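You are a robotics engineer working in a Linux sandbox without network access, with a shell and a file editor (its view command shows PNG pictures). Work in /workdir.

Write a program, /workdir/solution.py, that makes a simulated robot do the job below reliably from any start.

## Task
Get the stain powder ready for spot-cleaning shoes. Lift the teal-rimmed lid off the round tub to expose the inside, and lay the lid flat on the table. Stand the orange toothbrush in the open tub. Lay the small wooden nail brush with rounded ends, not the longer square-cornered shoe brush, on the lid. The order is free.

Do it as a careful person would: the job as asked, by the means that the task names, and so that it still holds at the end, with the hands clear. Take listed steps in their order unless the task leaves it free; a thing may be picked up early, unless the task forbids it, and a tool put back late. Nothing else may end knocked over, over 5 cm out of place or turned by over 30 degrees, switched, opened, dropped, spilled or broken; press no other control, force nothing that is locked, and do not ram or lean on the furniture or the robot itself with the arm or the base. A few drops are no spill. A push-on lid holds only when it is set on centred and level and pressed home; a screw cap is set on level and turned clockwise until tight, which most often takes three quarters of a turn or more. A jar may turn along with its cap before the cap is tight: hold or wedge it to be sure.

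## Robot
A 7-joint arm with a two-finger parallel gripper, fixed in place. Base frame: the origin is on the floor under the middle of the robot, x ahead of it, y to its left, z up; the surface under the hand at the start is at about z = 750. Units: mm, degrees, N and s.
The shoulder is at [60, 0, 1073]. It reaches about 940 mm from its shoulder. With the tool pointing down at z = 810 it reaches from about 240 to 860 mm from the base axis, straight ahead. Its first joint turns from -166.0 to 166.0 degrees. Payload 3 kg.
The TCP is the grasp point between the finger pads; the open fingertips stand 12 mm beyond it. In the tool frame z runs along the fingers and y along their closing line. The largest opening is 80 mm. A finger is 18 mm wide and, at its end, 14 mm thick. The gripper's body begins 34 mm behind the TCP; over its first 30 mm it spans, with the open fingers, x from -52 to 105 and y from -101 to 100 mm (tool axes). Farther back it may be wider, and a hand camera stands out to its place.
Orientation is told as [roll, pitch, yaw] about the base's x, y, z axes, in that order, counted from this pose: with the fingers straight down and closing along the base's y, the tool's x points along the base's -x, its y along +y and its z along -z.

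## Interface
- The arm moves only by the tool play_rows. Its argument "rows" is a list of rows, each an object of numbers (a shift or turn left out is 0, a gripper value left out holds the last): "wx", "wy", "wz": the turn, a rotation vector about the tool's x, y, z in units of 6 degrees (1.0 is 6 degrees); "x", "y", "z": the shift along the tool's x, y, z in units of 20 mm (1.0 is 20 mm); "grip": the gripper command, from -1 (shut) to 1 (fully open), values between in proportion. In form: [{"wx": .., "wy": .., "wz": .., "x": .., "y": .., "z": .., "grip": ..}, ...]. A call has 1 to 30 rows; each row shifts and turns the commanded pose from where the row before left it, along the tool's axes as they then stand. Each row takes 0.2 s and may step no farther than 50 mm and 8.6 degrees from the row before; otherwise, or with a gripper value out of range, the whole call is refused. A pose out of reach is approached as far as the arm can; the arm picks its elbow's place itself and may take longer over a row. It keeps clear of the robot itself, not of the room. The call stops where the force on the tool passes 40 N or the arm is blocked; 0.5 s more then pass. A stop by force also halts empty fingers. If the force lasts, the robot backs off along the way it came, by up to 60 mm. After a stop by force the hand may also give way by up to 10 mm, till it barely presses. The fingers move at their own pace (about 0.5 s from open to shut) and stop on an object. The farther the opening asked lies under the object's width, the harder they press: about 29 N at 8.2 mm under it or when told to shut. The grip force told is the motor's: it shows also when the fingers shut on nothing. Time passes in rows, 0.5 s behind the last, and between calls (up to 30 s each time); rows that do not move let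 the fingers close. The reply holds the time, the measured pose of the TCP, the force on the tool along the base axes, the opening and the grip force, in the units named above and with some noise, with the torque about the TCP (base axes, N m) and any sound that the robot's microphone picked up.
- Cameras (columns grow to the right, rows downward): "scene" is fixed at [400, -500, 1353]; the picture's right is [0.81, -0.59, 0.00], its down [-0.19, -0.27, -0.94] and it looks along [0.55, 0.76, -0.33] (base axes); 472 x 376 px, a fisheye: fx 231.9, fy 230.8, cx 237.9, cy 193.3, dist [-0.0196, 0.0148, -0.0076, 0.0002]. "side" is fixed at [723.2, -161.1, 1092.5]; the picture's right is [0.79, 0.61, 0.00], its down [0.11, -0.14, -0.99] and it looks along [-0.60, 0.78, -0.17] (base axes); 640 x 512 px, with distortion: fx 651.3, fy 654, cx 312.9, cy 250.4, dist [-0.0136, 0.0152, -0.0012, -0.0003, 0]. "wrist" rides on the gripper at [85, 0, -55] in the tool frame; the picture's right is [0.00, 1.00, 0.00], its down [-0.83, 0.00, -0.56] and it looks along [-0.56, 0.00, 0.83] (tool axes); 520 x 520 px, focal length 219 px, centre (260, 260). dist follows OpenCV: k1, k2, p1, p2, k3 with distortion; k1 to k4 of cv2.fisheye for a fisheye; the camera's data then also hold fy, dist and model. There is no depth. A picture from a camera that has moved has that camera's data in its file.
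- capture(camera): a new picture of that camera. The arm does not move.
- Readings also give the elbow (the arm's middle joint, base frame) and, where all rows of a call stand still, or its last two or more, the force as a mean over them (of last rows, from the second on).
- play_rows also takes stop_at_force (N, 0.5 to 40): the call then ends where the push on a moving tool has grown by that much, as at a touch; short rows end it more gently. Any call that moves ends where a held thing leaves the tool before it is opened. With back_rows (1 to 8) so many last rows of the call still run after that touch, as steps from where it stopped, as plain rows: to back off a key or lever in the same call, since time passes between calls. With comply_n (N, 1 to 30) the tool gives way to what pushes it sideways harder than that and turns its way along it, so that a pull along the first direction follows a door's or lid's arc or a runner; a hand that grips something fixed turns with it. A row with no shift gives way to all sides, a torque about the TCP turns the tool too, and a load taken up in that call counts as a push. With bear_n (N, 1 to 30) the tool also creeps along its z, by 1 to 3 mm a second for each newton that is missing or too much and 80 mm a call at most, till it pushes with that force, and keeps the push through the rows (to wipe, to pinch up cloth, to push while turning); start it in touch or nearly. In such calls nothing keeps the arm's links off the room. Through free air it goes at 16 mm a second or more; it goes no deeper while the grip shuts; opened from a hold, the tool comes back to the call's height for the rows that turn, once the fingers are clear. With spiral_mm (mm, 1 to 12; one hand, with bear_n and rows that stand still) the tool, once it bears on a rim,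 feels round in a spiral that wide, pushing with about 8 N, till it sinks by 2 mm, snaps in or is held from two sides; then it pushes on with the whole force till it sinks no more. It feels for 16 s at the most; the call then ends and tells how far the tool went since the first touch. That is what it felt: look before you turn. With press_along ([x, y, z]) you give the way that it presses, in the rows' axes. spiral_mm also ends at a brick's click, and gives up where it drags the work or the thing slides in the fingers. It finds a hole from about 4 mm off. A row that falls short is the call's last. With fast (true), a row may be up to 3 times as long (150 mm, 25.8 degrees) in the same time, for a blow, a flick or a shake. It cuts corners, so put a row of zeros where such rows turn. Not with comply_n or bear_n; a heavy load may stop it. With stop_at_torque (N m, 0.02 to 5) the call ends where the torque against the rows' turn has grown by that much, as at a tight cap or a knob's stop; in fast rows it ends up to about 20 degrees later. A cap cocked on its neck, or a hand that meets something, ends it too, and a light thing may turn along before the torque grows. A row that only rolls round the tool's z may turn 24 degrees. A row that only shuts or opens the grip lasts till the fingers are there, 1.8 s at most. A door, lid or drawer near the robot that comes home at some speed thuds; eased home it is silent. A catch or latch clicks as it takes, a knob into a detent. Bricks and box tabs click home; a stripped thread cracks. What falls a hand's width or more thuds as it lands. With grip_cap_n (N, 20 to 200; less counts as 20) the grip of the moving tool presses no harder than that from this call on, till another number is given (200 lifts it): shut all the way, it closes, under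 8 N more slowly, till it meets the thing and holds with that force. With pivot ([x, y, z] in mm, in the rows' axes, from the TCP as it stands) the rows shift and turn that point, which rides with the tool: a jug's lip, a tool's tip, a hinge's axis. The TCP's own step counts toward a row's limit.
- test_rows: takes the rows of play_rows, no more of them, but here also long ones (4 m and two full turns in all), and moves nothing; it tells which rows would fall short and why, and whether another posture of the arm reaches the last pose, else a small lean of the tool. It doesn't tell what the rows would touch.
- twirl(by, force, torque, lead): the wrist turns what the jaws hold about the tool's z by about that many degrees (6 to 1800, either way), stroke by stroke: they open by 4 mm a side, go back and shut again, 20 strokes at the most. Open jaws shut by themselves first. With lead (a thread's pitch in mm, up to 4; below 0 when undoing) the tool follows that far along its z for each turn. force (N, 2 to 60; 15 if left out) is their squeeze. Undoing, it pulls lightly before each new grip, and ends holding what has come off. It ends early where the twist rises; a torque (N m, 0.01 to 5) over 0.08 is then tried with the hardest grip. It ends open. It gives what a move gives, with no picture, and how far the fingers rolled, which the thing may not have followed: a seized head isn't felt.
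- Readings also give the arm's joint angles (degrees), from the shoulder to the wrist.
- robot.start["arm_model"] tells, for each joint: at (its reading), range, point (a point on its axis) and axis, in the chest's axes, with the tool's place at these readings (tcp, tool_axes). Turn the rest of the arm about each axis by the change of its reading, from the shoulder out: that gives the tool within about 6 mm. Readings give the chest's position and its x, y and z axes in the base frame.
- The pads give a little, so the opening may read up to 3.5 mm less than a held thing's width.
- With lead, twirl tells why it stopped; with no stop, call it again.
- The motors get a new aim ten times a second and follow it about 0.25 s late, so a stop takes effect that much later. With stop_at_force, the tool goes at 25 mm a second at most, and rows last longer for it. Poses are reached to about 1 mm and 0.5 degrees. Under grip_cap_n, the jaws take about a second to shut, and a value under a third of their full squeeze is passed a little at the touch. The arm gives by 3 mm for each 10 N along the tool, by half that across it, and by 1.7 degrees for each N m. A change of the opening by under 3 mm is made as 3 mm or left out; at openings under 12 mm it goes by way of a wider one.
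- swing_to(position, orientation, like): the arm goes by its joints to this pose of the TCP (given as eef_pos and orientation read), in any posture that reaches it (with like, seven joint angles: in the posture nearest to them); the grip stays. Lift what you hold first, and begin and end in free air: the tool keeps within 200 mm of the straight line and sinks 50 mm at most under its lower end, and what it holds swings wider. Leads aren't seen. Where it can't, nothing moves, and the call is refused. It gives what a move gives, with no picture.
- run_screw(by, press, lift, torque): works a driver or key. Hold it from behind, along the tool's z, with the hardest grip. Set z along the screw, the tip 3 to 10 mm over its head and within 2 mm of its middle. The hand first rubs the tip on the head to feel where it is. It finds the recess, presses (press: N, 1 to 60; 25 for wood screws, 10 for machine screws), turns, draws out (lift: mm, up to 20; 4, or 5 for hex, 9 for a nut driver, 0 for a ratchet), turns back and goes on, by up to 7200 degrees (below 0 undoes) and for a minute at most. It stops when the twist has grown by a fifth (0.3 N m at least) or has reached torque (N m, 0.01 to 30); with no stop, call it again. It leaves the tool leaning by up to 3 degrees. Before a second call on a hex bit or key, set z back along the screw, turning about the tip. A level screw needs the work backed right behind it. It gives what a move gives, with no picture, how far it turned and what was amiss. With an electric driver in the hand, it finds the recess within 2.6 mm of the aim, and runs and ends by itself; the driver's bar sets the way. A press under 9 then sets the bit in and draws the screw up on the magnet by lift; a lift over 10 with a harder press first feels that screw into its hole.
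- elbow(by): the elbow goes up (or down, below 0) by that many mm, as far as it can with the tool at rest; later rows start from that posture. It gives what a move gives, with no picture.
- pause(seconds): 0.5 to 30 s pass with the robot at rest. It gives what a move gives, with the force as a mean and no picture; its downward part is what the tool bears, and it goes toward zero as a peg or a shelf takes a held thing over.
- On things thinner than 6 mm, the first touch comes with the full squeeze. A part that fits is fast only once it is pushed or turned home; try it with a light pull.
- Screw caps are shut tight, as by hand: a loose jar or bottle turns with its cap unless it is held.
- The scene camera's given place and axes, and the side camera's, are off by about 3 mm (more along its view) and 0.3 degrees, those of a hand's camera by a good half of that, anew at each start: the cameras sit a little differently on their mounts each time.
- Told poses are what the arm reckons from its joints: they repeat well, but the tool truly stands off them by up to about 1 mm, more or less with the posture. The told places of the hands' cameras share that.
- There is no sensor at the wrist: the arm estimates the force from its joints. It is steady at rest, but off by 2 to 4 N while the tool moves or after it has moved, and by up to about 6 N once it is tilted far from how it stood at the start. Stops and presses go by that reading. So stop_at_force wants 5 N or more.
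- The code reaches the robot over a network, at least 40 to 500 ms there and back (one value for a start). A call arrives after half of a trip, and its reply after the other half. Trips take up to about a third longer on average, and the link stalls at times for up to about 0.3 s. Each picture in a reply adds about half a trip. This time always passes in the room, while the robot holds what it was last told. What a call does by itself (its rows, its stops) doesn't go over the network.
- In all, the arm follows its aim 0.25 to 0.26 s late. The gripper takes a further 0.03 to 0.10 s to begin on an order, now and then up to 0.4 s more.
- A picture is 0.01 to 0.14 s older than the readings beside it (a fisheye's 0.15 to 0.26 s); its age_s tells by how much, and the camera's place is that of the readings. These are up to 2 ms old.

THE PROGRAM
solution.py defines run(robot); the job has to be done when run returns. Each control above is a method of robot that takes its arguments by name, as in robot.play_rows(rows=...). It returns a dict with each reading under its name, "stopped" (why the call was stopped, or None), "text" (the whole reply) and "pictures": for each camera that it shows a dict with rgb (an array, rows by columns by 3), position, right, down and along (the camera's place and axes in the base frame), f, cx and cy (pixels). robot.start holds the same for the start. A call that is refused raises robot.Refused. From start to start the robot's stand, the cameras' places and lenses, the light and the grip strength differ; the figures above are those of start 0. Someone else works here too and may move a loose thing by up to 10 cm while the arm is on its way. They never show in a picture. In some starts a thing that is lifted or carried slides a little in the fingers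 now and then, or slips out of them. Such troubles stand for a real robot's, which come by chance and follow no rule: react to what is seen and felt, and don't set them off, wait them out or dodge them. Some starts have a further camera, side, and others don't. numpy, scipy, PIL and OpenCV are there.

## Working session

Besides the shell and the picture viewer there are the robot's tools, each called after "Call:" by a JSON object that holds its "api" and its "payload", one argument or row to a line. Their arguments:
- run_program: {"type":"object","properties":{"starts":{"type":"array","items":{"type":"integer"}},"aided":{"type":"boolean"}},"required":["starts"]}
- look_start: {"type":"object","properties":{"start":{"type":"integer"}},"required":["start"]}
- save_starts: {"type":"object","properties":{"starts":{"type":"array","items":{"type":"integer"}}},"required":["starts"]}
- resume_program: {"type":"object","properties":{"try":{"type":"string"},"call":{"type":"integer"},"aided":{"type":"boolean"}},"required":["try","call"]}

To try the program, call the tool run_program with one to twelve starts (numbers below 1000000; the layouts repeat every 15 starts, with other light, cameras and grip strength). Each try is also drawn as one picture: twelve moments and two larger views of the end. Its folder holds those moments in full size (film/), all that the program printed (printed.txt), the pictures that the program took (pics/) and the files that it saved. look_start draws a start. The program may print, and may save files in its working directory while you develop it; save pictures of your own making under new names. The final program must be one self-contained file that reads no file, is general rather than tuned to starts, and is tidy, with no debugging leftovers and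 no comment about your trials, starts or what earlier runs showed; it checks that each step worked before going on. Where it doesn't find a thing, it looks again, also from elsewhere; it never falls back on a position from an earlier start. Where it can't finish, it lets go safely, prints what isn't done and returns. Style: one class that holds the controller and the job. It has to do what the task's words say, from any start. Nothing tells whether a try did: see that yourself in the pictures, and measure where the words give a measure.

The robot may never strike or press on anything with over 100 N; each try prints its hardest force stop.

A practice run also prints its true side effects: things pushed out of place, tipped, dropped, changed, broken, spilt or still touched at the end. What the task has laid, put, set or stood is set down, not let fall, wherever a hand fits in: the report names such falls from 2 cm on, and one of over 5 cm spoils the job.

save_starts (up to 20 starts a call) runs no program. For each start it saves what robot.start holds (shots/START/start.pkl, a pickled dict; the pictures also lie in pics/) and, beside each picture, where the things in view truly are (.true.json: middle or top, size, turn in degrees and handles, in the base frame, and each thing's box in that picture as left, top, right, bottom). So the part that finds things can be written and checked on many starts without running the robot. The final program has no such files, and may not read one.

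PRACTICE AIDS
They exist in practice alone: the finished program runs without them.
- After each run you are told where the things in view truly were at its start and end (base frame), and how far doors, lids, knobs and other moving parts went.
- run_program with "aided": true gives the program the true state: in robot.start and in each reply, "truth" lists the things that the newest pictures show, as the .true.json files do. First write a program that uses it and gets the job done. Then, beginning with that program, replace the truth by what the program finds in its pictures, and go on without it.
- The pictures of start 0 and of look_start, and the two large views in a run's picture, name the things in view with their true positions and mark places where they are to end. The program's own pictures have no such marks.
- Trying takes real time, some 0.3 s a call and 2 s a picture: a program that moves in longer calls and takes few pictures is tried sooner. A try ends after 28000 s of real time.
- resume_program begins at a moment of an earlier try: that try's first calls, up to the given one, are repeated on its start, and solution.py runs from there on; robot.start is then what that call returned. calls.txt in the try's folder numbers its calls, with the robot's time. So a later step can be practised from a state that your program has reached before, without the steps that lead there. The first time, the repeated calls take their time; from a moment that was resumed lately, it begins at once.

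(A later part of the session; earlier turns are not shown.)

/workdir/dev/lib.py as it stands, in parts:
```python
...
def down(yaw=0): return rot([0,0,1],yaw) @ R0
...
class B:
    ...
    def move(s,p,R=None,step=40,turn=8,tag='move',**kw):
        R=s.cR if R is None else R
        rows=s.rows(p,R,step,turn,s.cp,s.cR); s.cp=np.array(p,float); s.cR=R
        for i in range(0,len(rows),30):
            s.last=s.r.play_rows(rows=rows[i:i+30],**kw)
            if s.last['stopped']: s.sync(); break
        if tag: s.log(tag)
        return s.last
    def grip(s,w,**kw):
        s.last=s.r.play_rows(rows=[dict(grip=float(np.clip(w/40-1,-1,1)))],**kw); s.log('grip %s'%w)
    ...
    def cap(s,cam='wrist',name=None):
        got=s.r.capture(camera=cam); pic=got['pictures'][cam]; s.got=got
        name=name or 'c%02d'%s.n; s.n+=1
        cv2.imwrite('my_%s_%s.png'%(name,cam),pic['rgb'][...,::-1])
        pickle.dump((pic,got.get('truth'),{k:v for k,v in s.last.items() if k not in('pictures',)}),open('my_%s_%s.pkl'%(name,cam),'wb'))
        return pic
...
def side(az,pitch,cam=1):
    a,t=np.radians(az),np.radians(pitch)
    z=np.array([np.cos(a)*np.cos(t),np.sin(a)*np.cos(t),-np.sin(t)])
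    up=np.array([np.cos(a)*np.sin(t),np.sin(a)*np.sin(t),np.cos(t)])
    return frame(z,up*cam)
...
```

View /workdir/runs/016_start0/film.png

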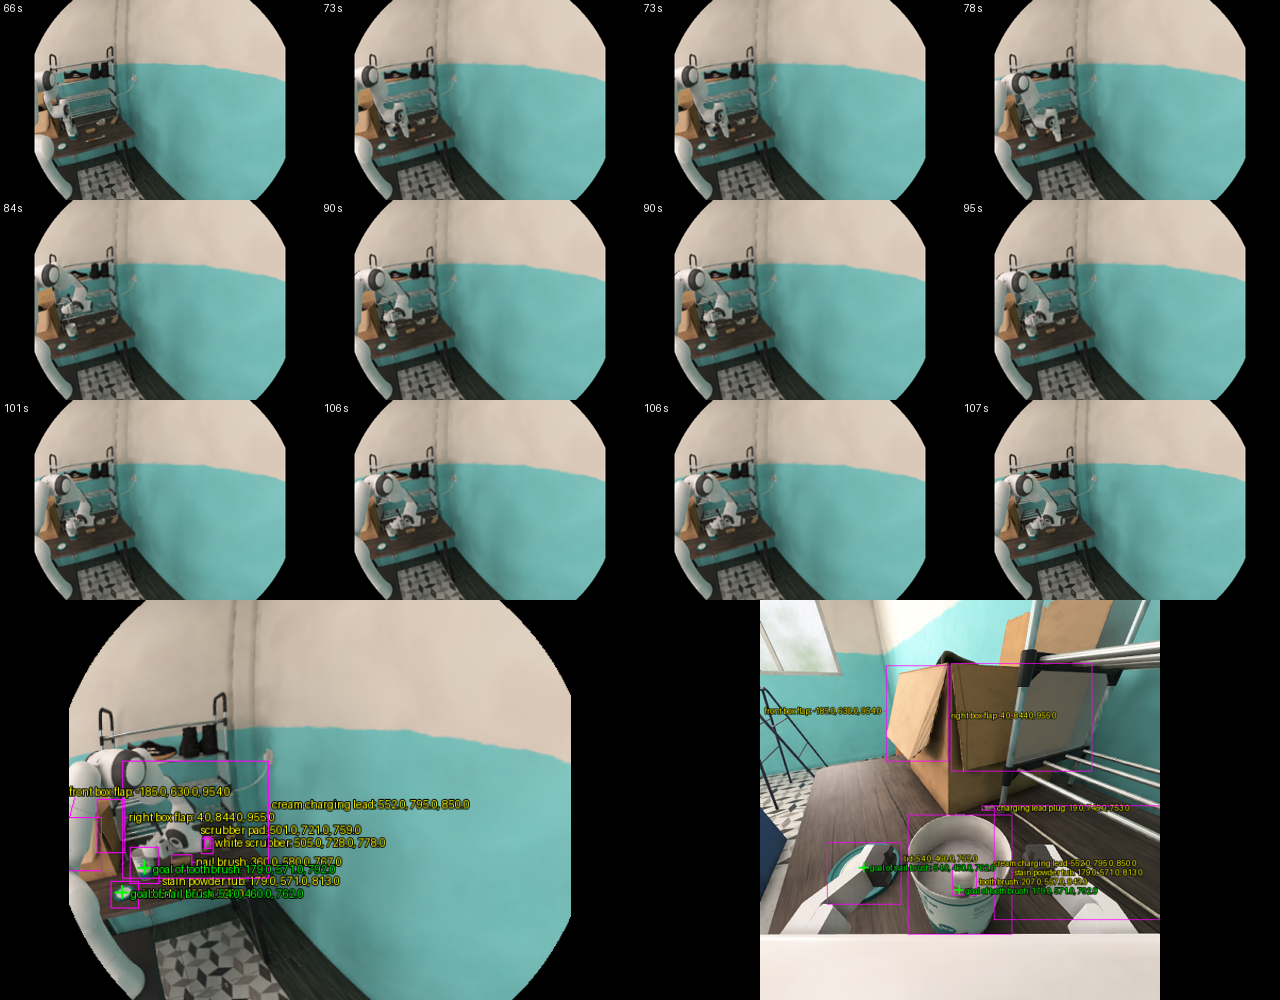

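```bash
cd /workdir; head -12 runs/016_start0/printed.txt; ls runs/016_start0; cat > dev/mont.py <<'E'
import sys,cv2,numpy as np
out=sys.argv[1]; n=int(sys.argv[2]); fs=sys.argv[3:]
ims=[]
for f in fs:
    im=cv2.imread(f); im=cv2.resize(im,(520,520)) if im.shape[:2]!=(520,520) else im
    cv2.putText(im,f.split('/')[-1][:28],(5,510),0,0.6,(0,0,255),2); ims.append(im)
while len(ims)%n: ims.append(ims[0]*0)
cv2.imwrite(out,np.vstack([np.hstack(ims[i:i+n]) for i in range(0,len(ims),n)]))
E
```

```text
grip 40 t 68.0 p [179.0, 569.9, 950.5] o [0.1, 0.2, 0.0] F [1.3, -2.5, -0.7] w 40.0 ff 0.0 q [71.2, 14.3, 7.2, 118.9, -2.1, 46.9, 79.6] stop  []
above 72.6 [324.9, 445.6, 823.3] [0.1, -0.2, 1.8] [0.7, -1.5, -2.0] 40.0 ([471.0, 424.0, 758.0], 2.0, 0, [750.0, 767.0]) ([179.0, 571.0, 813.0], 0)  []
above 75.0 [409.2, 422.7, 823.5] [0.1, -0.2, 1.8] [0.6, -0.5, 0.0] 40.0 ([471.0, 424.0, 758.0], 2.0, 0, [750.0, 767.0]) ([179.0, 571.0, 813.0], 0)  []
grip 0 t 78.5 p [409.5, 422.3, 763.0] o [0.0, -0.2, 1.8] F [1.9, -0.9, -1.4] w 14.1 ff 29.2 q [51.9, 32.5, -1.3, 125.5, 1.5, 21.8, 47.6] stop  []
grip 78.5 [409.5, 422.3, 763.0] [0.0, -0.2, 1.8] [1.9, -0.9, -1.4] 14.1 ([471.0, 424.0, 759.0], 2.0, 3, [749.0, 768.0]) ([179.0, 571.0, 813.0], 0)  []
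up 80.4 [409.0, 422.6, 963.5] [0.0, -0.2, 1.8] [0.7, -0.7, -1.2] 14.1 ([471.0, 424.0, 959.0], 2.0, 3, [950.0, 968.0]) ([179.0, 571.0, 813.0], 0)  []
over 83.6 [179.3, 571.5, 1059.3] [111.9, 89.8, 81.9] [1.4, -2.7, 1.3] 14.1 ([175.0, 574.0, 997.0], 111.0, 91, [902.0, 1091.0]) ([179.0, 571.0, 813.0], 0)  []
z1010 88.1 [178.9, 571.8, 1010.3] [84.3, 89.9, 54.4] [0.8, -2.2, 0.6] 14.1 ([175.0, 574.0, 947.0], 106.0, 90, [852.0, 1042.0]) ([179.0, 571.0, 813.0], 0)  []
z995 90.0 [179.1, 571.8, 994.7] [84.6, 89.9, 54.7] [0.9, -2.2, 0.8] 14.1 ([175.0, 573.0, 932.0], 107.0, 90, [837.0, 1027.0]) ([179.0, 571.0, 813.0], 0)  []
z985 91.7 [179.1, 571.5, 985.1] [84.1, 89.9, 54.2] [1.1, -2.2, -1.2] 14.1 ([175.0, 573.0, 922.0], 106.0, 90, [827.0, 1017.0]) ([179.0, 571.0, 813.0], 0)  []
z975 93.4 [178.7, 571.6, 974.9] [85.0, 89.8, 55.1] [0.0, -1.0, 0.8] 14.1 ([175.0, 573.0, 912.0], 106.0, 90, [817.0, 1007.0]) ([179.0, 571.0, 813.0], 0)  []
z960 95.3 [179.0, 571.7, 960.1] [84.9, 89.8, 55.0] [-0.4, -2.8, -1.4] 14.1 ([175.0, 574.0, 897.0], 105.0, 90, [802.0, 992.0]) ([179.0, 571.0, 813.0], 0)  []
calls.txt
film
film.png
my_c00_wrist.pkl
my_c00_wrist.png
my_c01_wrist.pkl
my_c01_wrist.png
my_c02_wrist.pkl
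my_c02_wrist.png
my_c03_wrist.pkl
my_c03_wrist.png
my_c04_wrist.pkl
my_c04_wrist.png
my_c05_wrist.pkl
my_c05_wrist.png
my_c06_side.pkl
my_c06_side.png
my_c07_wrist.pkl
my_c07_wrist.png
my_c08_wrist.pkl
my_c08_wrist.png
my_c09_wrist.pkl
my_c09_wrist.png
my_c10_wrist.pkl
my_c10_wrist.png
my_c11_wrist.pkl
my_c11_wrist.png
my_c12_wrist.pkl
my_c12_wrist.png
my_c13_wrist.pkl
my_c13_wrist.png
my_c14_wrist.pkl
my_c14_wrist.png
my_c15_side.pkl
my_c15_side.png
my_c16_wrist.pkl
my_c16_wrist.png
my_c17_side.pkl
my_c17_side.png
my_c18_wrist.pkl
my_c18_wrist.png
my_c19_side.pkl
my_c19_side.png
my_c20_wrist.pkl
my_c20_wrist.png
my_c21_side.pkl
my_c21_side.png
pics
printed.txt
solution.py
```

```bash
cd /workdir; R=runs/016_start0; python3 dev/mont.py /tmp/m.png 3 $R/my_c01_wrist.png $R/my_c02_wrist.png $R/my_c03_wrist.png $R/my_c05_wrist.png $R/my_c14_wrist.png $R/my_c15_side.png $R/my_c19_side.png $R/my_c20_wrist.png $R/my_c21_side.png
```

```text
(no output)
```

View /tmp/m.png

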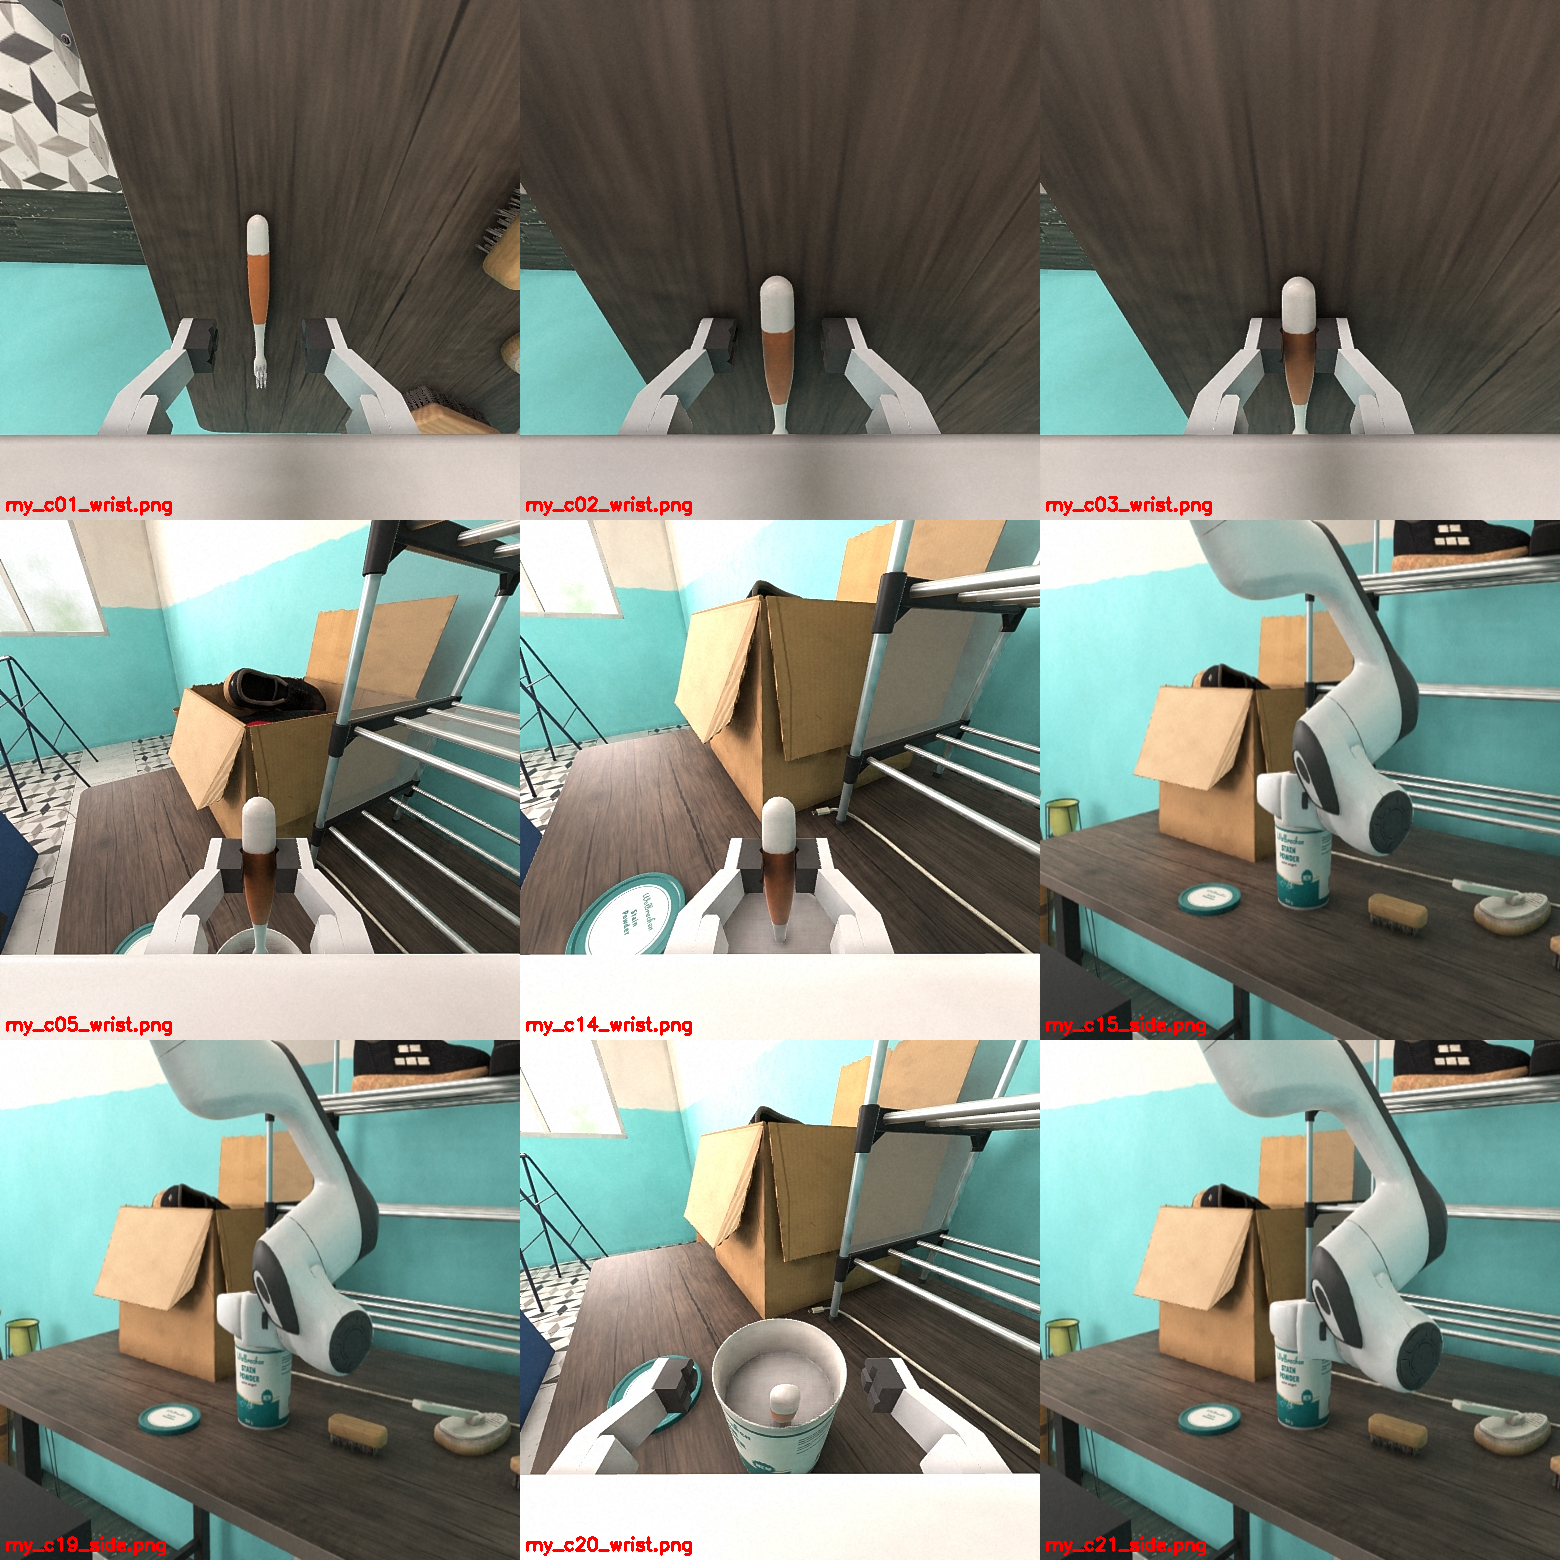

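```bash
cd /workdir; cat runs/013_start0/printed.txt | cut -c1-260; cat runs/014_start0/printed.txt | cut -c1-260 | head -30; python3 - <<'E'
import json,glob
z=set()
for f in glob.glob('shots/*/pics/*.true.json'):
    for x in json.load(open(f))['things']:
        if x['name'] in('lid','toothbrush','nail brush'): z.add((x['name'],x['centre'][2],tuple(x['size'])))
print(z)
E
```

```text
move t 1.8 p [250.9, 485.7, 1073.6] o [-0.1, 0.2, 40.2] F [0.3, -1.6, -0.3] w 79.9 ff 0.0 q [72.5, -4.3, -3.9, 123.2, -0.4, 61.3, 28.7] stop  []
move t 4.6 p [250.7, 485.8, 974.0] o [85.0, 0.0, 39.7] F [0.7, -3.6, 1.2] w 79.9 ff 0.0 q [67.4, 14.5, -21.0, 136.8, 96.3, 86.5, -59.8] stop  []
grip 0 t 5.9 p [250.5, 486.0, 973.5] o [84.9, 0.2, 39.8] F [-1.2, -5.6, 1.2] w 0.0 ff 22.7 q [67.4, 14.5, -21.0, 136.7, 96.3, 86.4, -59.7] stop  []
80 900     7.1 [239.6, 498.3, 886.7] [85.0, 0.0, 40.1] F [1.0, -2.8, 1.3] T [0.34, -0.15, -0.08] w 0.0 lid [180, 570, 874] (0, 0.0) tub [180, 570, 813] (0, 0.0)  
65 867     8.6 [230.2, 510.1, 853.6] [84.9, 0.0, 40.0] F [1.1, -0.5, 0.5] T [0.4, -0.13, 0.05] w 0.0 lid [180, 570, 874] (0, 0.0) tub [180, 570, 813] (0, 0.0)  
51 867     10.6 [220.9, 520.8, 853.9] [84.9, 0.1, 40.0] F [0.9, -3.2, 0.1] T [0.37, -0.21, -0.3] w 0.0 lid [180, 570, 874] (0, 0.0) tub [180, 570, 813] (0, 0.0)  
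51 870     12.1 [220.8, 520.4, 857.2] [84.9, 0.1, 40.0] F [2.3, -3.0, 1.1] T [0.19, -0.26, -0.23] w 0.0 lid [179, 571, 874] (0, 0.0) tub [180, 570, 813] (0, 0.0)  
51 873     13.6 [220.8, 520.9, 859.7] [84.8, 0.1, 40.0] F [-0.8, -0.5, -3.2] T [0.29, -0.13, -0.25] w 0.0 lid [179, 571, 875] (1, 0.0) tub [180, 570, 813] (1, 0.0)  
51 876     15.1 [220.5, 521.3, 863.0] [84.8, 0.1, 40.0] F [0.9, -1.5, -1.7] T [0.21, -0.1, -0.27] w 0.0 lid [179, 572, 876] (3, 0.0) tub [181, 569, 815] (3, 0.0)  
51 879     16.5 [221.4, 520.9, 865.6] [84.8, 0.1, 40.0] F [-0.1, -1.7, -2.5] T [0.27, -0.02, -0.41] w 0.0 lid [180, 571, 877] (5, 0.0) tub [183, 567, 816] (5, 0.0)  
w12        17.8 [221.5, 520.6, 866.7] [84.9, 0.1, 40.0] F [0.8, -2.7, 1.2] T [0.24, -0.12, -0.43] w 11.8 lid [178, 571, 882] (9, 3.0) tub [180, 570, 813] (0, 3.0)  ['heard: pop']
lower      20.6 [221.1, 521.3, 846.4] [84.8, 0.0, 40.0] F [1.0, -1.6, -0.5] T [0.42, 0.02, -0.01] w 11.8 lid [177, 572, 878] (4, 2.0) tub [179, 571, 813] (0, 4.0)  
back       22.3 [230.1, 510.4, 846.9] [84.8, 0.1, 40.0] F [1.4, -1.1, 0.8] T [0.27, 0.02, -0.07] w 11.8 lid [177, 572, 878] (4, 2.0) tub [179, 571, 813] (0, 4.0)  
grip 30 t 23.4 p [230.4, 510.4, 846.7] o [84.9, 0.1, 40.0] F [2.1, -1.7, 3.2] w 30.0 ff 0.1 q [65.9, 34.9, -15.1, 128.8, 103.7, 89.2, -71.1] stop  []
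up         25.4 [229.2, 510.5, 876.6] [89.2, 0.0, 39.9] F [0.6, -0.8, 0.6] T [0.27, -0.17, -0.06] w 30.0 lid [177, 572, 878] (4, 2.0) tub [179, 571, 813] (0, 4.0)  
in         27.3 [219.5, 521.7, 877.1] [89.2, 0.0, 40.0] F [0.1, -2.9, 0.0] T [0.41, -0.3, -0.29] w 30.0 lid [177, 572, 878] (4, 2.0) tub [179, 571, 813] (0, 4.0)  
grip 0 t 28.6 p [220.3, 522.2, 880.1] o [89.6, -0.2, 39.9] F [0.1, -2.5, 6.5] w 8.5 ff 29.1 q [66.2, 32.2, -14.5, 129.7, 105.5, 92.2, -70.0] stop  []
           28.6 [220.3, 522.2, 880.1] [89.6, -0.2, 39.9] F [0.1, -2.5, 6.5] T [0.37, -0.13, -0.41] w 8.5 lid [178, 572, 881] (1, 2.0) tub [179, 571, 813] (0, 4.0)  
lift       30.6 [220.0, 521.6, 899.2] [89.2, 0.0, 40.0] F [1.6, -3.2, -0.4] T [0.26, -0.02, -0.17] w 8.5 lid [178, 572, 900] (1, 2.0) tub [179, 571, 813] (0, 4.0)  
carry      33.3 [77.7, 428.0, 899.7] [89.2, -0.1, 39.9] F [0.9, -1.6, 1.8] T [0.4, -0.01, -0.26] w 8.5 lid [35, 478, 900] (1, 2.0) tub [179, 571, 813] (0, 4.0)  
lean       36.0 [76.0, 431.2, 853.1] [45.3, 0.0, 39.9] F [0.4, -0.6, 1.0] T [0.11, 0.09, 0.06] w 8.5 lid [45, 468, 808] (43, 10.0) tub [179, 571, 813] (0, 4.0)  
touch      37.8 [74.6, 431.3, 837.9] [45.4, 0.0, 39.9] F [0.1, -1.2, -0.9] T [0.33, -0.1, 0.0] w 8.5 lid [44, 468, 793] (43, 10.0) tub [179, 571, 813] (0, 4.0)  
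w16        39.6 [74.6, 431.0, 837.2] [45.4, 0.0, 39.9] F [1.3, -0.7, 0.3] T [0.26, -0.06, 0.17] w 15.5 lid [47, 469, 790] (42, 12.0) tub [179, 571, 813] (0, 4.0)  
w26        41.2 [75.5, 430.6, 835.2] [45.4, 0.0, 39.9] F [1.9, -1.2, -0.2] T [0.32, 0.09, 0.09] w 25.5 lid [48, 467, 788] (38, 11.0) tub [179, 571, 813] (0, 4.0)  
w38        42.3 [75.5, 430.4, 833.4] [45.4, 0.0, 39.9] F [1.5, 0.3, -1.7] T [0.29, 0.13, 0.16] w 37.4 lid [54, 460, 755] (0, 5.0) tub [179, 571, 813] (0, 4.0)  
w50        43.9 [75.7, 430.6, 831.5] [45.4, 0.0, 39.9] F [0.3, 0.5, 1.1] T [0.05, -0.08, 0.14] w 49.6 lid [54, 460, 755] (0, 5.0) tub [179, 571, 813] (0, 4.0)  
w64        45.5 [75.5, 430.3, 827.3] [45.4, 0.0, 39.9] F [0.2, -0.7, 1.1] T [0.2, -0.04, 0.03] w 63.6 lid [54, 460, 755] (0, 5.0) tub [179, 571, 813] (0, 4.0)  
w80        46.7 [75.0, 431.7, 822.7] [45.4, 0.0, 39.9] F [0.5, -1.5, 1.9] T [0.27, -0.12, -0.07] w 79.5 lid [54, 460, 755] (0, 5.0) tub [179, 571, 813] (0, 4.0)  
w80        48.2 [77.7, 428.9, 810.5] [45.4, 0.0, 39.9] F [0.8, -1.7, 0.4] T [0.26, 0.05, -0.12] w 79.5 lid [54, 460, 755] (0, 5.0) tub [179, 571, 813] (0, 4.0)  
w80        49.7 [78.6, 427.5, 799.8] [45.4, 0.0, 39.9] F [1.7, -2.4, 0.4] T [0.28, 0.29, -0.15] w 79.5 lid [54, 460, 755] (0, 5.0) tub [179, 571, 813] (0, 4.0)  
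move t 52.0 p [91.5, 412.3, 802.4] o [45.4, 0.0, 39.9] F [-0.1, -1.0, 0.8] w 79.5 ff 0.0 q [84.2, 14.4, -5.6, 151.5, 114.9, 39.0, -71.0] stop  []
out        52.0 [91.5, 412.3, 802.4] [45.4, 0.0, 39.9] F [-0.1, -1.0, 0.8] T [0.08, -0.09, -0.33] w 79.5 lid [54, 460, 755] (0, 5.0) tub [179, 571, 813] (0, 4.0)  
move t 54.4 p [91.7, 411.3, 1002.5] o [0.1, -0.1, 39.8] F [0.2, -0.9, -1.3] w 79.5 ff 0.0 q [68.7, -18.9, 17.0, 149.0, 7.1, 49.2, 40.3] stop  []
           54.4 [91.7, 411.3, 1002.5] [0.1, -0.1, 39.8] F [0.2, -0.9, -1.3] T [0.41, 0.01, -0.1] w 79.5 lid [54, 460, 755] (0, 5.0) tub [179, 571, 813] (0, 4.0)  
move t 56.4 p [218.6, 570.9, 1000.7] o [0.0, 33.9, 0.0] F [1.8, -2.1, -0.5] w 79.5 ff 0.0 q [57.9, 19.9, 8.4, 103.4, 29.0, 74.0, 53.7] stop  []
move t 58.3 p [218.8, 500.9, 949.9] o [0.2, 0.2, -0.1] F [2.3, -0.3, -2.6] w 79.5 ff 0.0 q [66.3, 5.7, 6.1, 131.0, -0.6, 43.2, 72.8] stop  []
grip 0 t 60.0 p [218.8, 500.7, 949.8] o [0.1, 0.2, 0.0] F [1.9, 1.3, -2.0] w 0.0 ff 22.8 q [66.3, 5.7, 6.1, 130.9, -0.6, 43.3, 72.8] stop  []
move t 61.4 p [178.6, 570.6, 950.8] o [0.0, 0.1, 0.0] F [0.0, 0.2, 0.2] w 0.0 ff 22.8 q [69.8, 14.5, 8.7, 118.6, -2.8, 47.2, 80.1] stop  []
move t 62.5 p [179.4, 571.3, 880.4] o [0.1, 0.2, 0.0] F [0.2, -0.3, -0.4] w 0.0 ff 22.4 q [72.3, 21.5, 6.0, 120.2, -3.2, 38.4, 80.3] stop  []
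move t 65.5 p [179.0, 570.5, 846.0] o [0.1, 0.2, 0.0] F [1.1, -1.2, 0.7] w 0.0 ff 22.9 q [72.5, 25.5, 5.7, 120.3, -4.0, 34.4, 80.8] stop  []
move t 67.0 p [179.0, 569.7, 951.0] o [0.1, 0.2, 0.0] F [2.8, -1.9, -0.9] w 0.0 ff 23.1 q [71.2, 14.2, 7.2, 119.0, -2.1, 46.9, 79.6] stop  []
{('lid', 874.0, (112.0, 112.0, 10.0)), ('nail brush', 767.0, (95.0, 36.0, 34.0)), ('toothbrush', 758.0, (190.0, 15.0, 17.0))}
```

```bash
cd /workdir; R=runs/013_start0; S=runs/014_start0; ls $R/*.png; python3 dev/mont.py /tmp/m.png 3 $R/my_c00_wrist.png $R/my_c04_wrist.png $R/my_c05_wrist.png $S/my_c00_wrist.png $S/my_c01_wrist.png $S/my_c02_wrist.png $S/my_c03_wrist.png $S/my_c04_wrist.png $S/my_c07_wrist.png
```

```text
runs/013_start0/film.png
runs/013_start0/my_c00_wrist.png
runs/013_start0/my_c01_wrist.png
runs/013_start0/my_c02_wrist.png
runs/013_start0/my_c03_wrist.png
runs/013_start0/my_c04_wrist.png
runs/013_start0/my_c05_wrist.png
```

View /tmp/m.png

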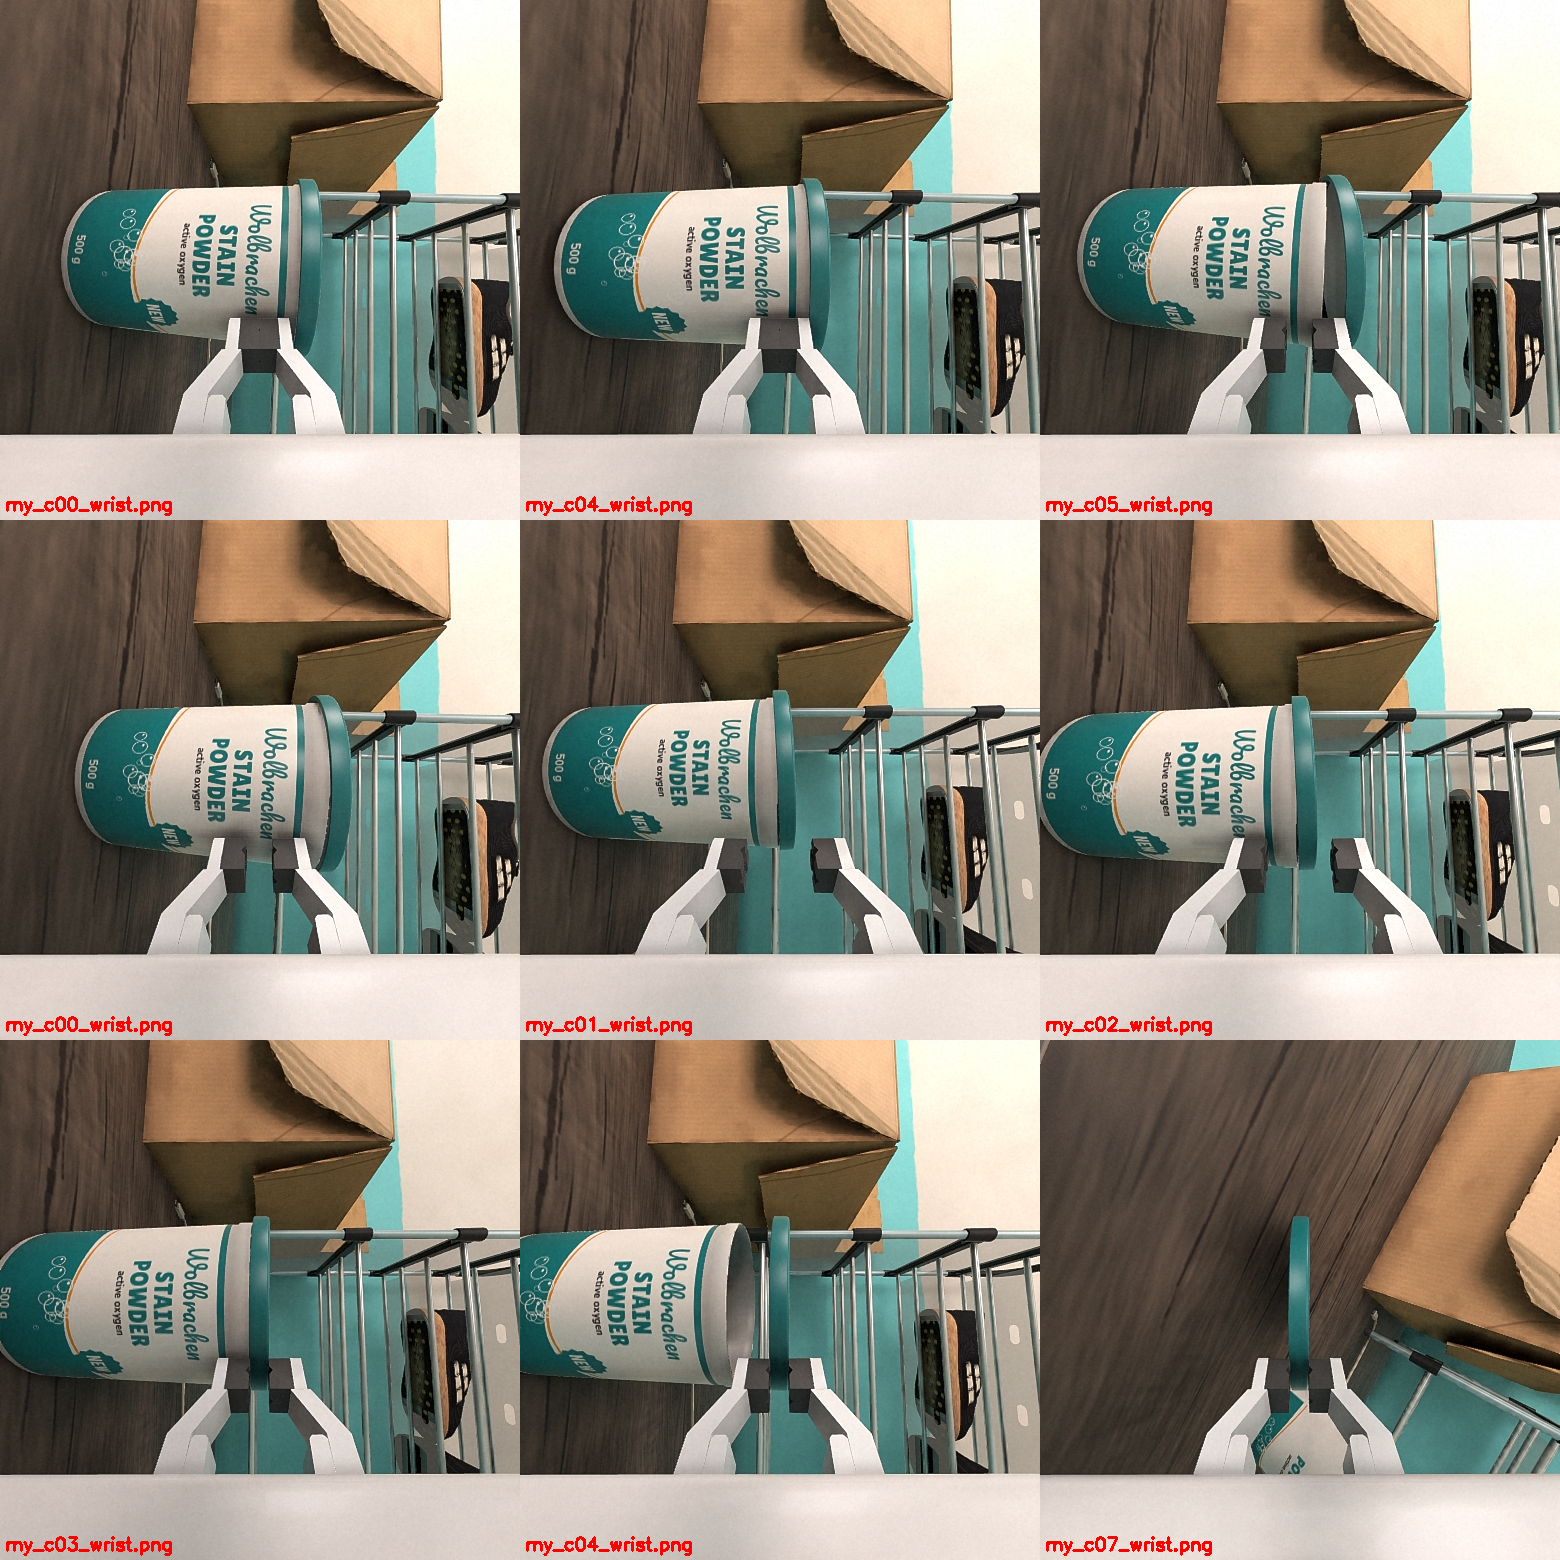

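```bash
cd /workdir; cat > dev/e10.py <<'E'
def run(robot):
    b=B(robot)
    L=np.array([180,570,874.])
    az=130; u=np.array([np.cos(np.radians(az)),np.sin(np.radians(az)),0]); Z=np.array([0,0,1.])
    def go(P,pit,C,step=3,turn=5,tag='',**kw):
        R=side(az,pit); b.move(P-R@np.array(C,float),R,step=step,turn=turn,tag=None,**kw); b.st(tag)
    T=[0,0,12]; C=[0,14,12]
    b.grip(0); b.st('shut')
    go(L-u*52+Z*(872-874),5,C,2,tag='lower'); b.cap()
    go(L-u*66+Z*(872-874),5,C,5,tag='back')
    go(L-u*66+Z*8,0,T,5,tag='up'); b.grip(36); b.cap()
    go(L-u*50.5+Z*8,0,T,3,tag='in'); b.cap()
    b.grip(0); b.st(); b.cap()
    go(L-u*50.5+Z*14,0,T,3,tag='lift'); b.cap()
    go(L-u*68+Z*14,0,T,4,tag='shift'); b.cap()
    go(L-u*68+Z*7,0,T,3,tag='rest'); b.cap()
    b.grip(40); b.st('open'); b.cap()
    go(L-u*54+Z*7,0,T,3,tag='deeper'); b.cap()
    b.grip(0); b.st(); b.cap()
    go(L-u*54+Z*25,0,T,4,tag='lift'); b.cap()
    G=np.array([60,450,750.]); th=46
    F=[0,-5,105]
    go(G+u*56+Z*145,0,F,20,tag='carry'); b.cap()
    go(G+u*56+Z*12,th,F,20,tag='lean'); b.cap()
    go(G+u*56+Z*0,th,F,3,tag='touch'); b.cap()
    b.grip(80); b.st('open'); b.cap()
    p=b.cp.copy(); p[2]=798.5
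    b.move(p-u*10,step=4,tag=None); b.st('down'); b.cap()
    for k in range(4):
        b.move(b.cp-u*6,step=2,tag=None); b.st('out'); b.cap()
    b.move(b.cp+Z*200,down(40)); b.st()
E
cat dev/lib.py dev/e10.py > solution.py
```

```text
(no output)
```

Call:
{"api": "resume_program", "payload": {
  "try": "runs/013_start0",
  "call": 16,
  "aided": true
}}

```text
start 0: the program ran to its end; ended at 60 s after 44 calls; force stops 0; side effects: none; picture: runs/017_start0/film.png
truly, at the start (base frame, mm): stain powder tub middle [180.0, 570.0, 813.0], turned 0.0 degrees; toothbrush middle [380.0, 450.0, 758.0], turned 0.0 degrees; nail brush middle [360.0, 580.0, 767.0], turned 0.0 degrees; lid middle [180.0, 570.0, 874.0], turned 0.0 degrees
truly, at the end (base frame, mm): stain powder tub middle [179.0, 571.0, 813.0], turned 4.0 degrees; toothbrush middle [380.0, 450.0, 758.0], turned 0.0 degrees; nail brush middle [360.0, 580.0, 767.0], turned 0.0 degrees; lid middle [53.0, 457.0, 755.0], turned 5.0 degrees; front box flap middle [-185.0, 630.0, 954.0], turned to 0.1 degrees (shut -245.0, open 0.0); charging lead plug middle [19.0, 745.0, 753.0], turned -105.0 degrees; right box flap middle [4.0, 844.0, 955.0], turned to 0.1 degrees (shut -255.0, open 0.0)
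truly, parts that move: scrubber handle turns from 0 (shut) to 80 (open) degrees: 14.9 at the start, 14.9 to 14.9 on the way, 14.9 at the end; right box flap turns from -255 (shut) to 0 (open) degrees: 0.1 at the start, 0.1 to 0.1 on the way, 0.1 at the end; front box flap turns from -245 (shut) to 0 (open) degrees: 0.1 at the start, 0.1 to 0.1 on the way, 0.1 at the end
.0, 2.0] T [0.18, -0.11, -0.22] w 39.6 lid [188, 558, 878] (7, 3.0) tub [179, 571, 813] (0, 4.0)  
grip 0 t 37.3 p [221.7, 519.7, 881.1] o [90.2, -0.1, 40.0] F [0.1, -2.0, 2.5] w 8.9 ff 29.5 q [65.7, 32.3, -14.4, 129.9, 105.3, 93.0, -70.1] stop  []
           37.3 [221.7, 519.7, 881.1] [90.2, -0.1, 40.0] F [0.1, -2.0, 2.5] T [0.2, -0.06, -0.22] w 8.9 lid [188, 558, 880] (1, 3.0) tub [179, 571, 813] (0, 4.0)  
lift       39.1 [221.8, 519.8, 899.1] [90.1, -0.1, 40.0] F [-0.6, -2.4, 0.4] T [0.29, -0.08, -0.31] w 8.9 lid [188, 558, 898] (1, 3.0) tub [179, 571, 813] (0, 4.0)  
carry      41.8 [90.4, 412.2, 899.8] [90.1, -0.1, 40.0] F [1.2, -1.4, 1.1] T [0.25, -0.04, -0.24] w 8.9 lid [56, 451, 899] (1, 3.0) tub [179, 571, 813] (0, 4.0)  
lean       44.7 [67.9, 440.1, 840.6] [43.9, 0.0, 40.0] F [0.0, -1.0, -0.1] T [0.4, 0.06, -0.05] w 8.5 lid [45, 466, 802] (48, 13.0) tub [179, 571, 813] (0, 4.0)  
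touch      46.5 [69.0, 439.5, 830.7] [44.5, 0.1, 40.1] F [2.5, -3.1, 7.2] T [0.42, 0.3, 0.02] w 8.9 lid [45, 466, 793] (46, 13.0) tub [179, 571, 813] (0, 4.0)  
grip 80 t 48.4 p [69.2, 439.3, 830.7] o [44.6, 0.1, 40.1] F [0.6, -0.5, 0.8] w 79.9 ff 0.0 q [84.7, 11.0, -0.8, 149.3, 113.2, 33.6, -63.7] stop  []
open       48.4 [69.2, 439.3, 830.7] [44.6, 0.1, 40.1] F [0.6, -0.5, 0.8] T [0.31, 0.1, -0.07] w 79.9 lid [53, 457, 780] (28, 7.0) tub [179, 571, 813] (0, 4.0)  
down       51.1 [74.7, 432.2, 797.1] [44.1, -0.1, 40.1] F [2.0, -0.6, 0.0] T [0.27, 0.02, 0.02] w 79.9 lid [53, 456, 761] (7, 5.0) tub [179, 571, 813] (0, 4.0)  
out        52.8 [77.6, 427.9, 796.9] [44.1, -0.1, 40.1] F [0.6, -0.3, -1.1] T [0.46, 0.05, -0.18] w 79.9 lid [53, 457, 755] (0, 5.0) tub [179, 571, 813] (0, 4.0)  
out        54.5 [81.4, 423.5, 797.0] [44.1, -0.1, 40.1] F [0.8, -0.7, -1.0] T [0.48, 0.06, -0.09] w 79.9 lid [53, 457, 755] (0, 5.0) tub [179, 571, 813] (0, 4.0)  
out        56.2 [85.8, 418.4, 797.1] [44.1, -0.1, 40.1] F [2.3, -2.0, 0.1] T [0.4, 0.21, -0.09] w 79.9 lid [53, 457, 755] (0, 5.0) tub [179, 571, 813] (0, 4.0)  
out        57.9 [89.8, 414.1, 796.8] [44.1, -0.1, 40.1] F [-0.3, -0.4, 0.1] T [0.17, 0.14, -0.23] w 79.9 lid [53, 457, 755] (0, 5.0) tub [179, 571, 813] (0, 4.0)  
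move t 60.4 p [90.2, 413.2, 996.9] o [0.3, 0.0, 40.0] F [-0.9, -0.9, -0.6] w 79.9 ff 0.0 q [68.1, -18.0, 17.7, 149.1, 7.6, 48.2, 40.1] stop  []
           60.4 [90.2, 413.2, 996.9] [0.3, 0.0, 40.0] F [-0.9, -0.9, -0.6] T [0.05, -0.09, -0.13] w 79.9 lid [53, 457, 755] (0, 5.0) tub [179, 571, 813] (0, 4.0)
```

```bash
cd /workdir; cut -c1-230 runs/017_start0/printed.txt | grep -v '^grip'; R=runs/017_start0; python3 dev/mont.py /tmp/m.png 4 $R/my_c0{0,2,3,5,7,8,9}_wrist.png $R/my_c1{3,4,5,6,8}_wrist.png
```

```text
shut       18.9 [221.2, 520.7, 865.9] [84.9, 0.1, 40.0] F [1.1, -2.5, 0.9] T [0.31, -0.06, -0.35] w 0.0 lid [178, 571, 878] (5, 2.0) tub [179, 570, 813] (0, 4.0)  
lower      20.3 [221.0, 520.7, 858.9] [84.9, 0.1, 40.0] F [0.1, -2.2, -0.2] T [0.44, 0.0, -0.22] w 0.0 lid [178, 571, 878] (4, 2.0) tub [179, 570, 813] (0, 4.0)  
back       21.8 [230.3, 510.0, 859.2] [84.9, 0.1, 40.0] F [0.1, 0.0, 1.1] T [0.26, -0.09, -0.28] w 0.0 lid [178, 571, 878] (4, 2.0) tub [179, 570, 813] (0, 4.0)  
up         23.4 [229.4, 510.5, 882.0] [90.1, -0.2, 40.0] F [0.6, -0.5, 0.2] T [0.44, 0.08, -0.55] w 0.0 lid [178, 571, 878] (4, 2.0) tub [179, 570, 813] (0, 4.0)  
in         26.6 [219.1, 522.0, 881.8] [90.1, -0.2, 40.0] F [2.3, -1.9, 0.2] T [0.53, -0.07, -0.22] w 35.9 lid [177, 571, 878] (3, 2.0) tub [179, 571, 813] (0, 4.0)  
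           27.8 [219.6, 522.5, 881.9] [90.1, -0.2, 39.9] F [2.2, -0.7, 0.9] T [0.48, -0.13, -0.29] w 8.5 lid [177, 572, 878] (4, 3.0) tub [179, 571, 813] (0, 4.0)  
lift       29.1 [219.7, 522.6, 888.0] [90.0, -0.2, 40.0] F [1.8, -2.5, 0.5] T [0.53, -0.04, -0.46] w 8.5 lid [177, 571, 884] (4, 3.0) tub [179, 571, 813] (0, 4.0)  
shift      31.0 [230.6, 509.3, 888.4] [90.0, -0.2, 39.9] F [2.8, -1.8, -0.3] T [0.38, 0.03, 0.05] w 8.5 lid [188, 558, 885] (4, 3.0) tub [179, 571, 813] (0, 4.0)  
rest       32.5 [230.4, 509.0, 881.4] [90.2, -0.1, 40.0] F [0.5, -0.8, 2.5] T [0.26, -0.01, 0.02] w 8.5 lid [188, 558, 880] (1, 3.0) tub [179, 571, 813] (0, 4.0)  
open       34.1 [230.3, 509.0, 881.5] [90.1, -0.1, 40.0] F [0.5, -0.8, 1.8] T [0.24, -0.06, -0.01] w 39.6 lid [188, 558, 878] (7, 3.0) tub [179, 571, 813] (0, 4.0)  
deeper     36.0 [221.4, 519.8, 881.1] [90.1, -0.1, 40.0] F [0.2, -2.0, 2.0] T [0.18, -0.11, -0.22] w 39.6 lid [188, 558, 878] (7, 3.0) tub [179, 571, 813] (0, 4.0)  
           37.3 [221.7, 519.7, 881.1] [90.2, -0.1, 40.0] F [0.1, -2.0, 2.5] T [0.2, -0.06, -0.22] w 8.9 lid [188, 558, 880] (1, 3.0) tub [179, 571, 813] (0, 4.0)  
lift       39.1 [221.8, 519.8, 899.1] [90.1, -0.1, 40.0] F [-0.6, -2.4, 0.4] T [0.29, -0.08, -0.31] w 8.9 lid [188, 558, 898] (1, 3.0) tub [179, 571, 813] (0, 4.0)  
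carry      41.8 [90.4, 412.2, 899.8] [90.1, -0.1, 40.0] F [1.2, -1.4, 1.1] T [0.25, -0.04, -0.24] w 8.9 lid [56, 451, 899] (1, 3.0) tub [179, 571, 813] (0, 4.0)  
lean       44.7 [67.9, 440.1, 840.6] [43.9, 0.0, 40.0] F [0.0, -1.0, -0.1] T [0.4, 0.06, -0.05] w 8.5 lid [45, 466, 802] (48, 13.0) tub [179, 571, 813] (0, 4.0)  
touch      46.5 [69.0, 439.5, 830.7] [44.5, 0.1, 40.1] F [2.5, -3.1, 7.2] T [0.42, 0.3, 0.02] w 8.9 lid [45, 466, 793] (46, 13.0) tub [179, 571, 813] (0, 4.0)  
open       48.4 [69.2, 439.3, 830.7] [44.6, 0.1, 40.1] F [0.6, -0.5, 0.8] T [0.31, 0.1, -0.07] w 79.9 lid [53, 457, 780] (28, 7.0) tub [179, 571, 813] (0, 4.0)  
down       51.1 [74.7, 432.2, 797.1] [44.1, -0.1, 40.1] F [2.0, -0.6, 0.0] T [0.27, 0.02, 0.02] w 79.9 lid [53, 456, 761] (7, 5.0) tub [179, 571, 813] (0, 4.0)  
out        52.8 [77.6, 427.9, 796.9] [44.1, -0.1, 40.1] F [0.6, -0.3, -1.1] T [0.46, 0.05, -0.18] w 79.9 lid [53, 457, 755] (0, 5.0) tub [179, 571, 813] (0, 4.0)  
out        54.5 [81.4, 423.5, 797.0] [44.1, -0.1, 40.1] F [0.8, -0.7, -1.0] T [0.48, 0.06, -0.09] w 79.9 lid [53, 457, 755] (0, 5.0) tub [179, 571, 813] (0, 4.0)  
out        56.2 [85.8, 418.4, 797.1] [44.1, -0.1, 40.1] F [2.3, -2.0, 0.1] T [0.4, 0.21, -0.09] w 79.9 lid [53, 457, 755] (0, 5.0) tub [179, 571, 813] (0, 4.0)  
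out        57.9 [89.8, 414.1, 796.8] [44.1, -0.1, 40.1] F [-0.3, -0.4, 0.1] T [0.17, 0.14, -0.23] w 79.9 lid [53, 457, 755] (0, 5.0) tub [179, 571, 813] (0, 4.0)  
move t 60.4 p [90.2, 413.2, 996.9] o [0.3, 0.0, 40.0] F [-0.9, -0.9, -0.6] w 79.9 ff 0.0 q [68.1, -18.0, 17.7, 149.1, 7.6, 48.2, 40.1] stop  []
           60.4 [90.2, 413.2, 996.9] [0.3, 0.0, 40.0] F [-0.9, -0.9, -0.6] T [0.05, -0.09, -0.13] w 79.9 lid [53, 457, 755] (0, 5.0) tub [179, 571, 813] (0, 4.0)  
```

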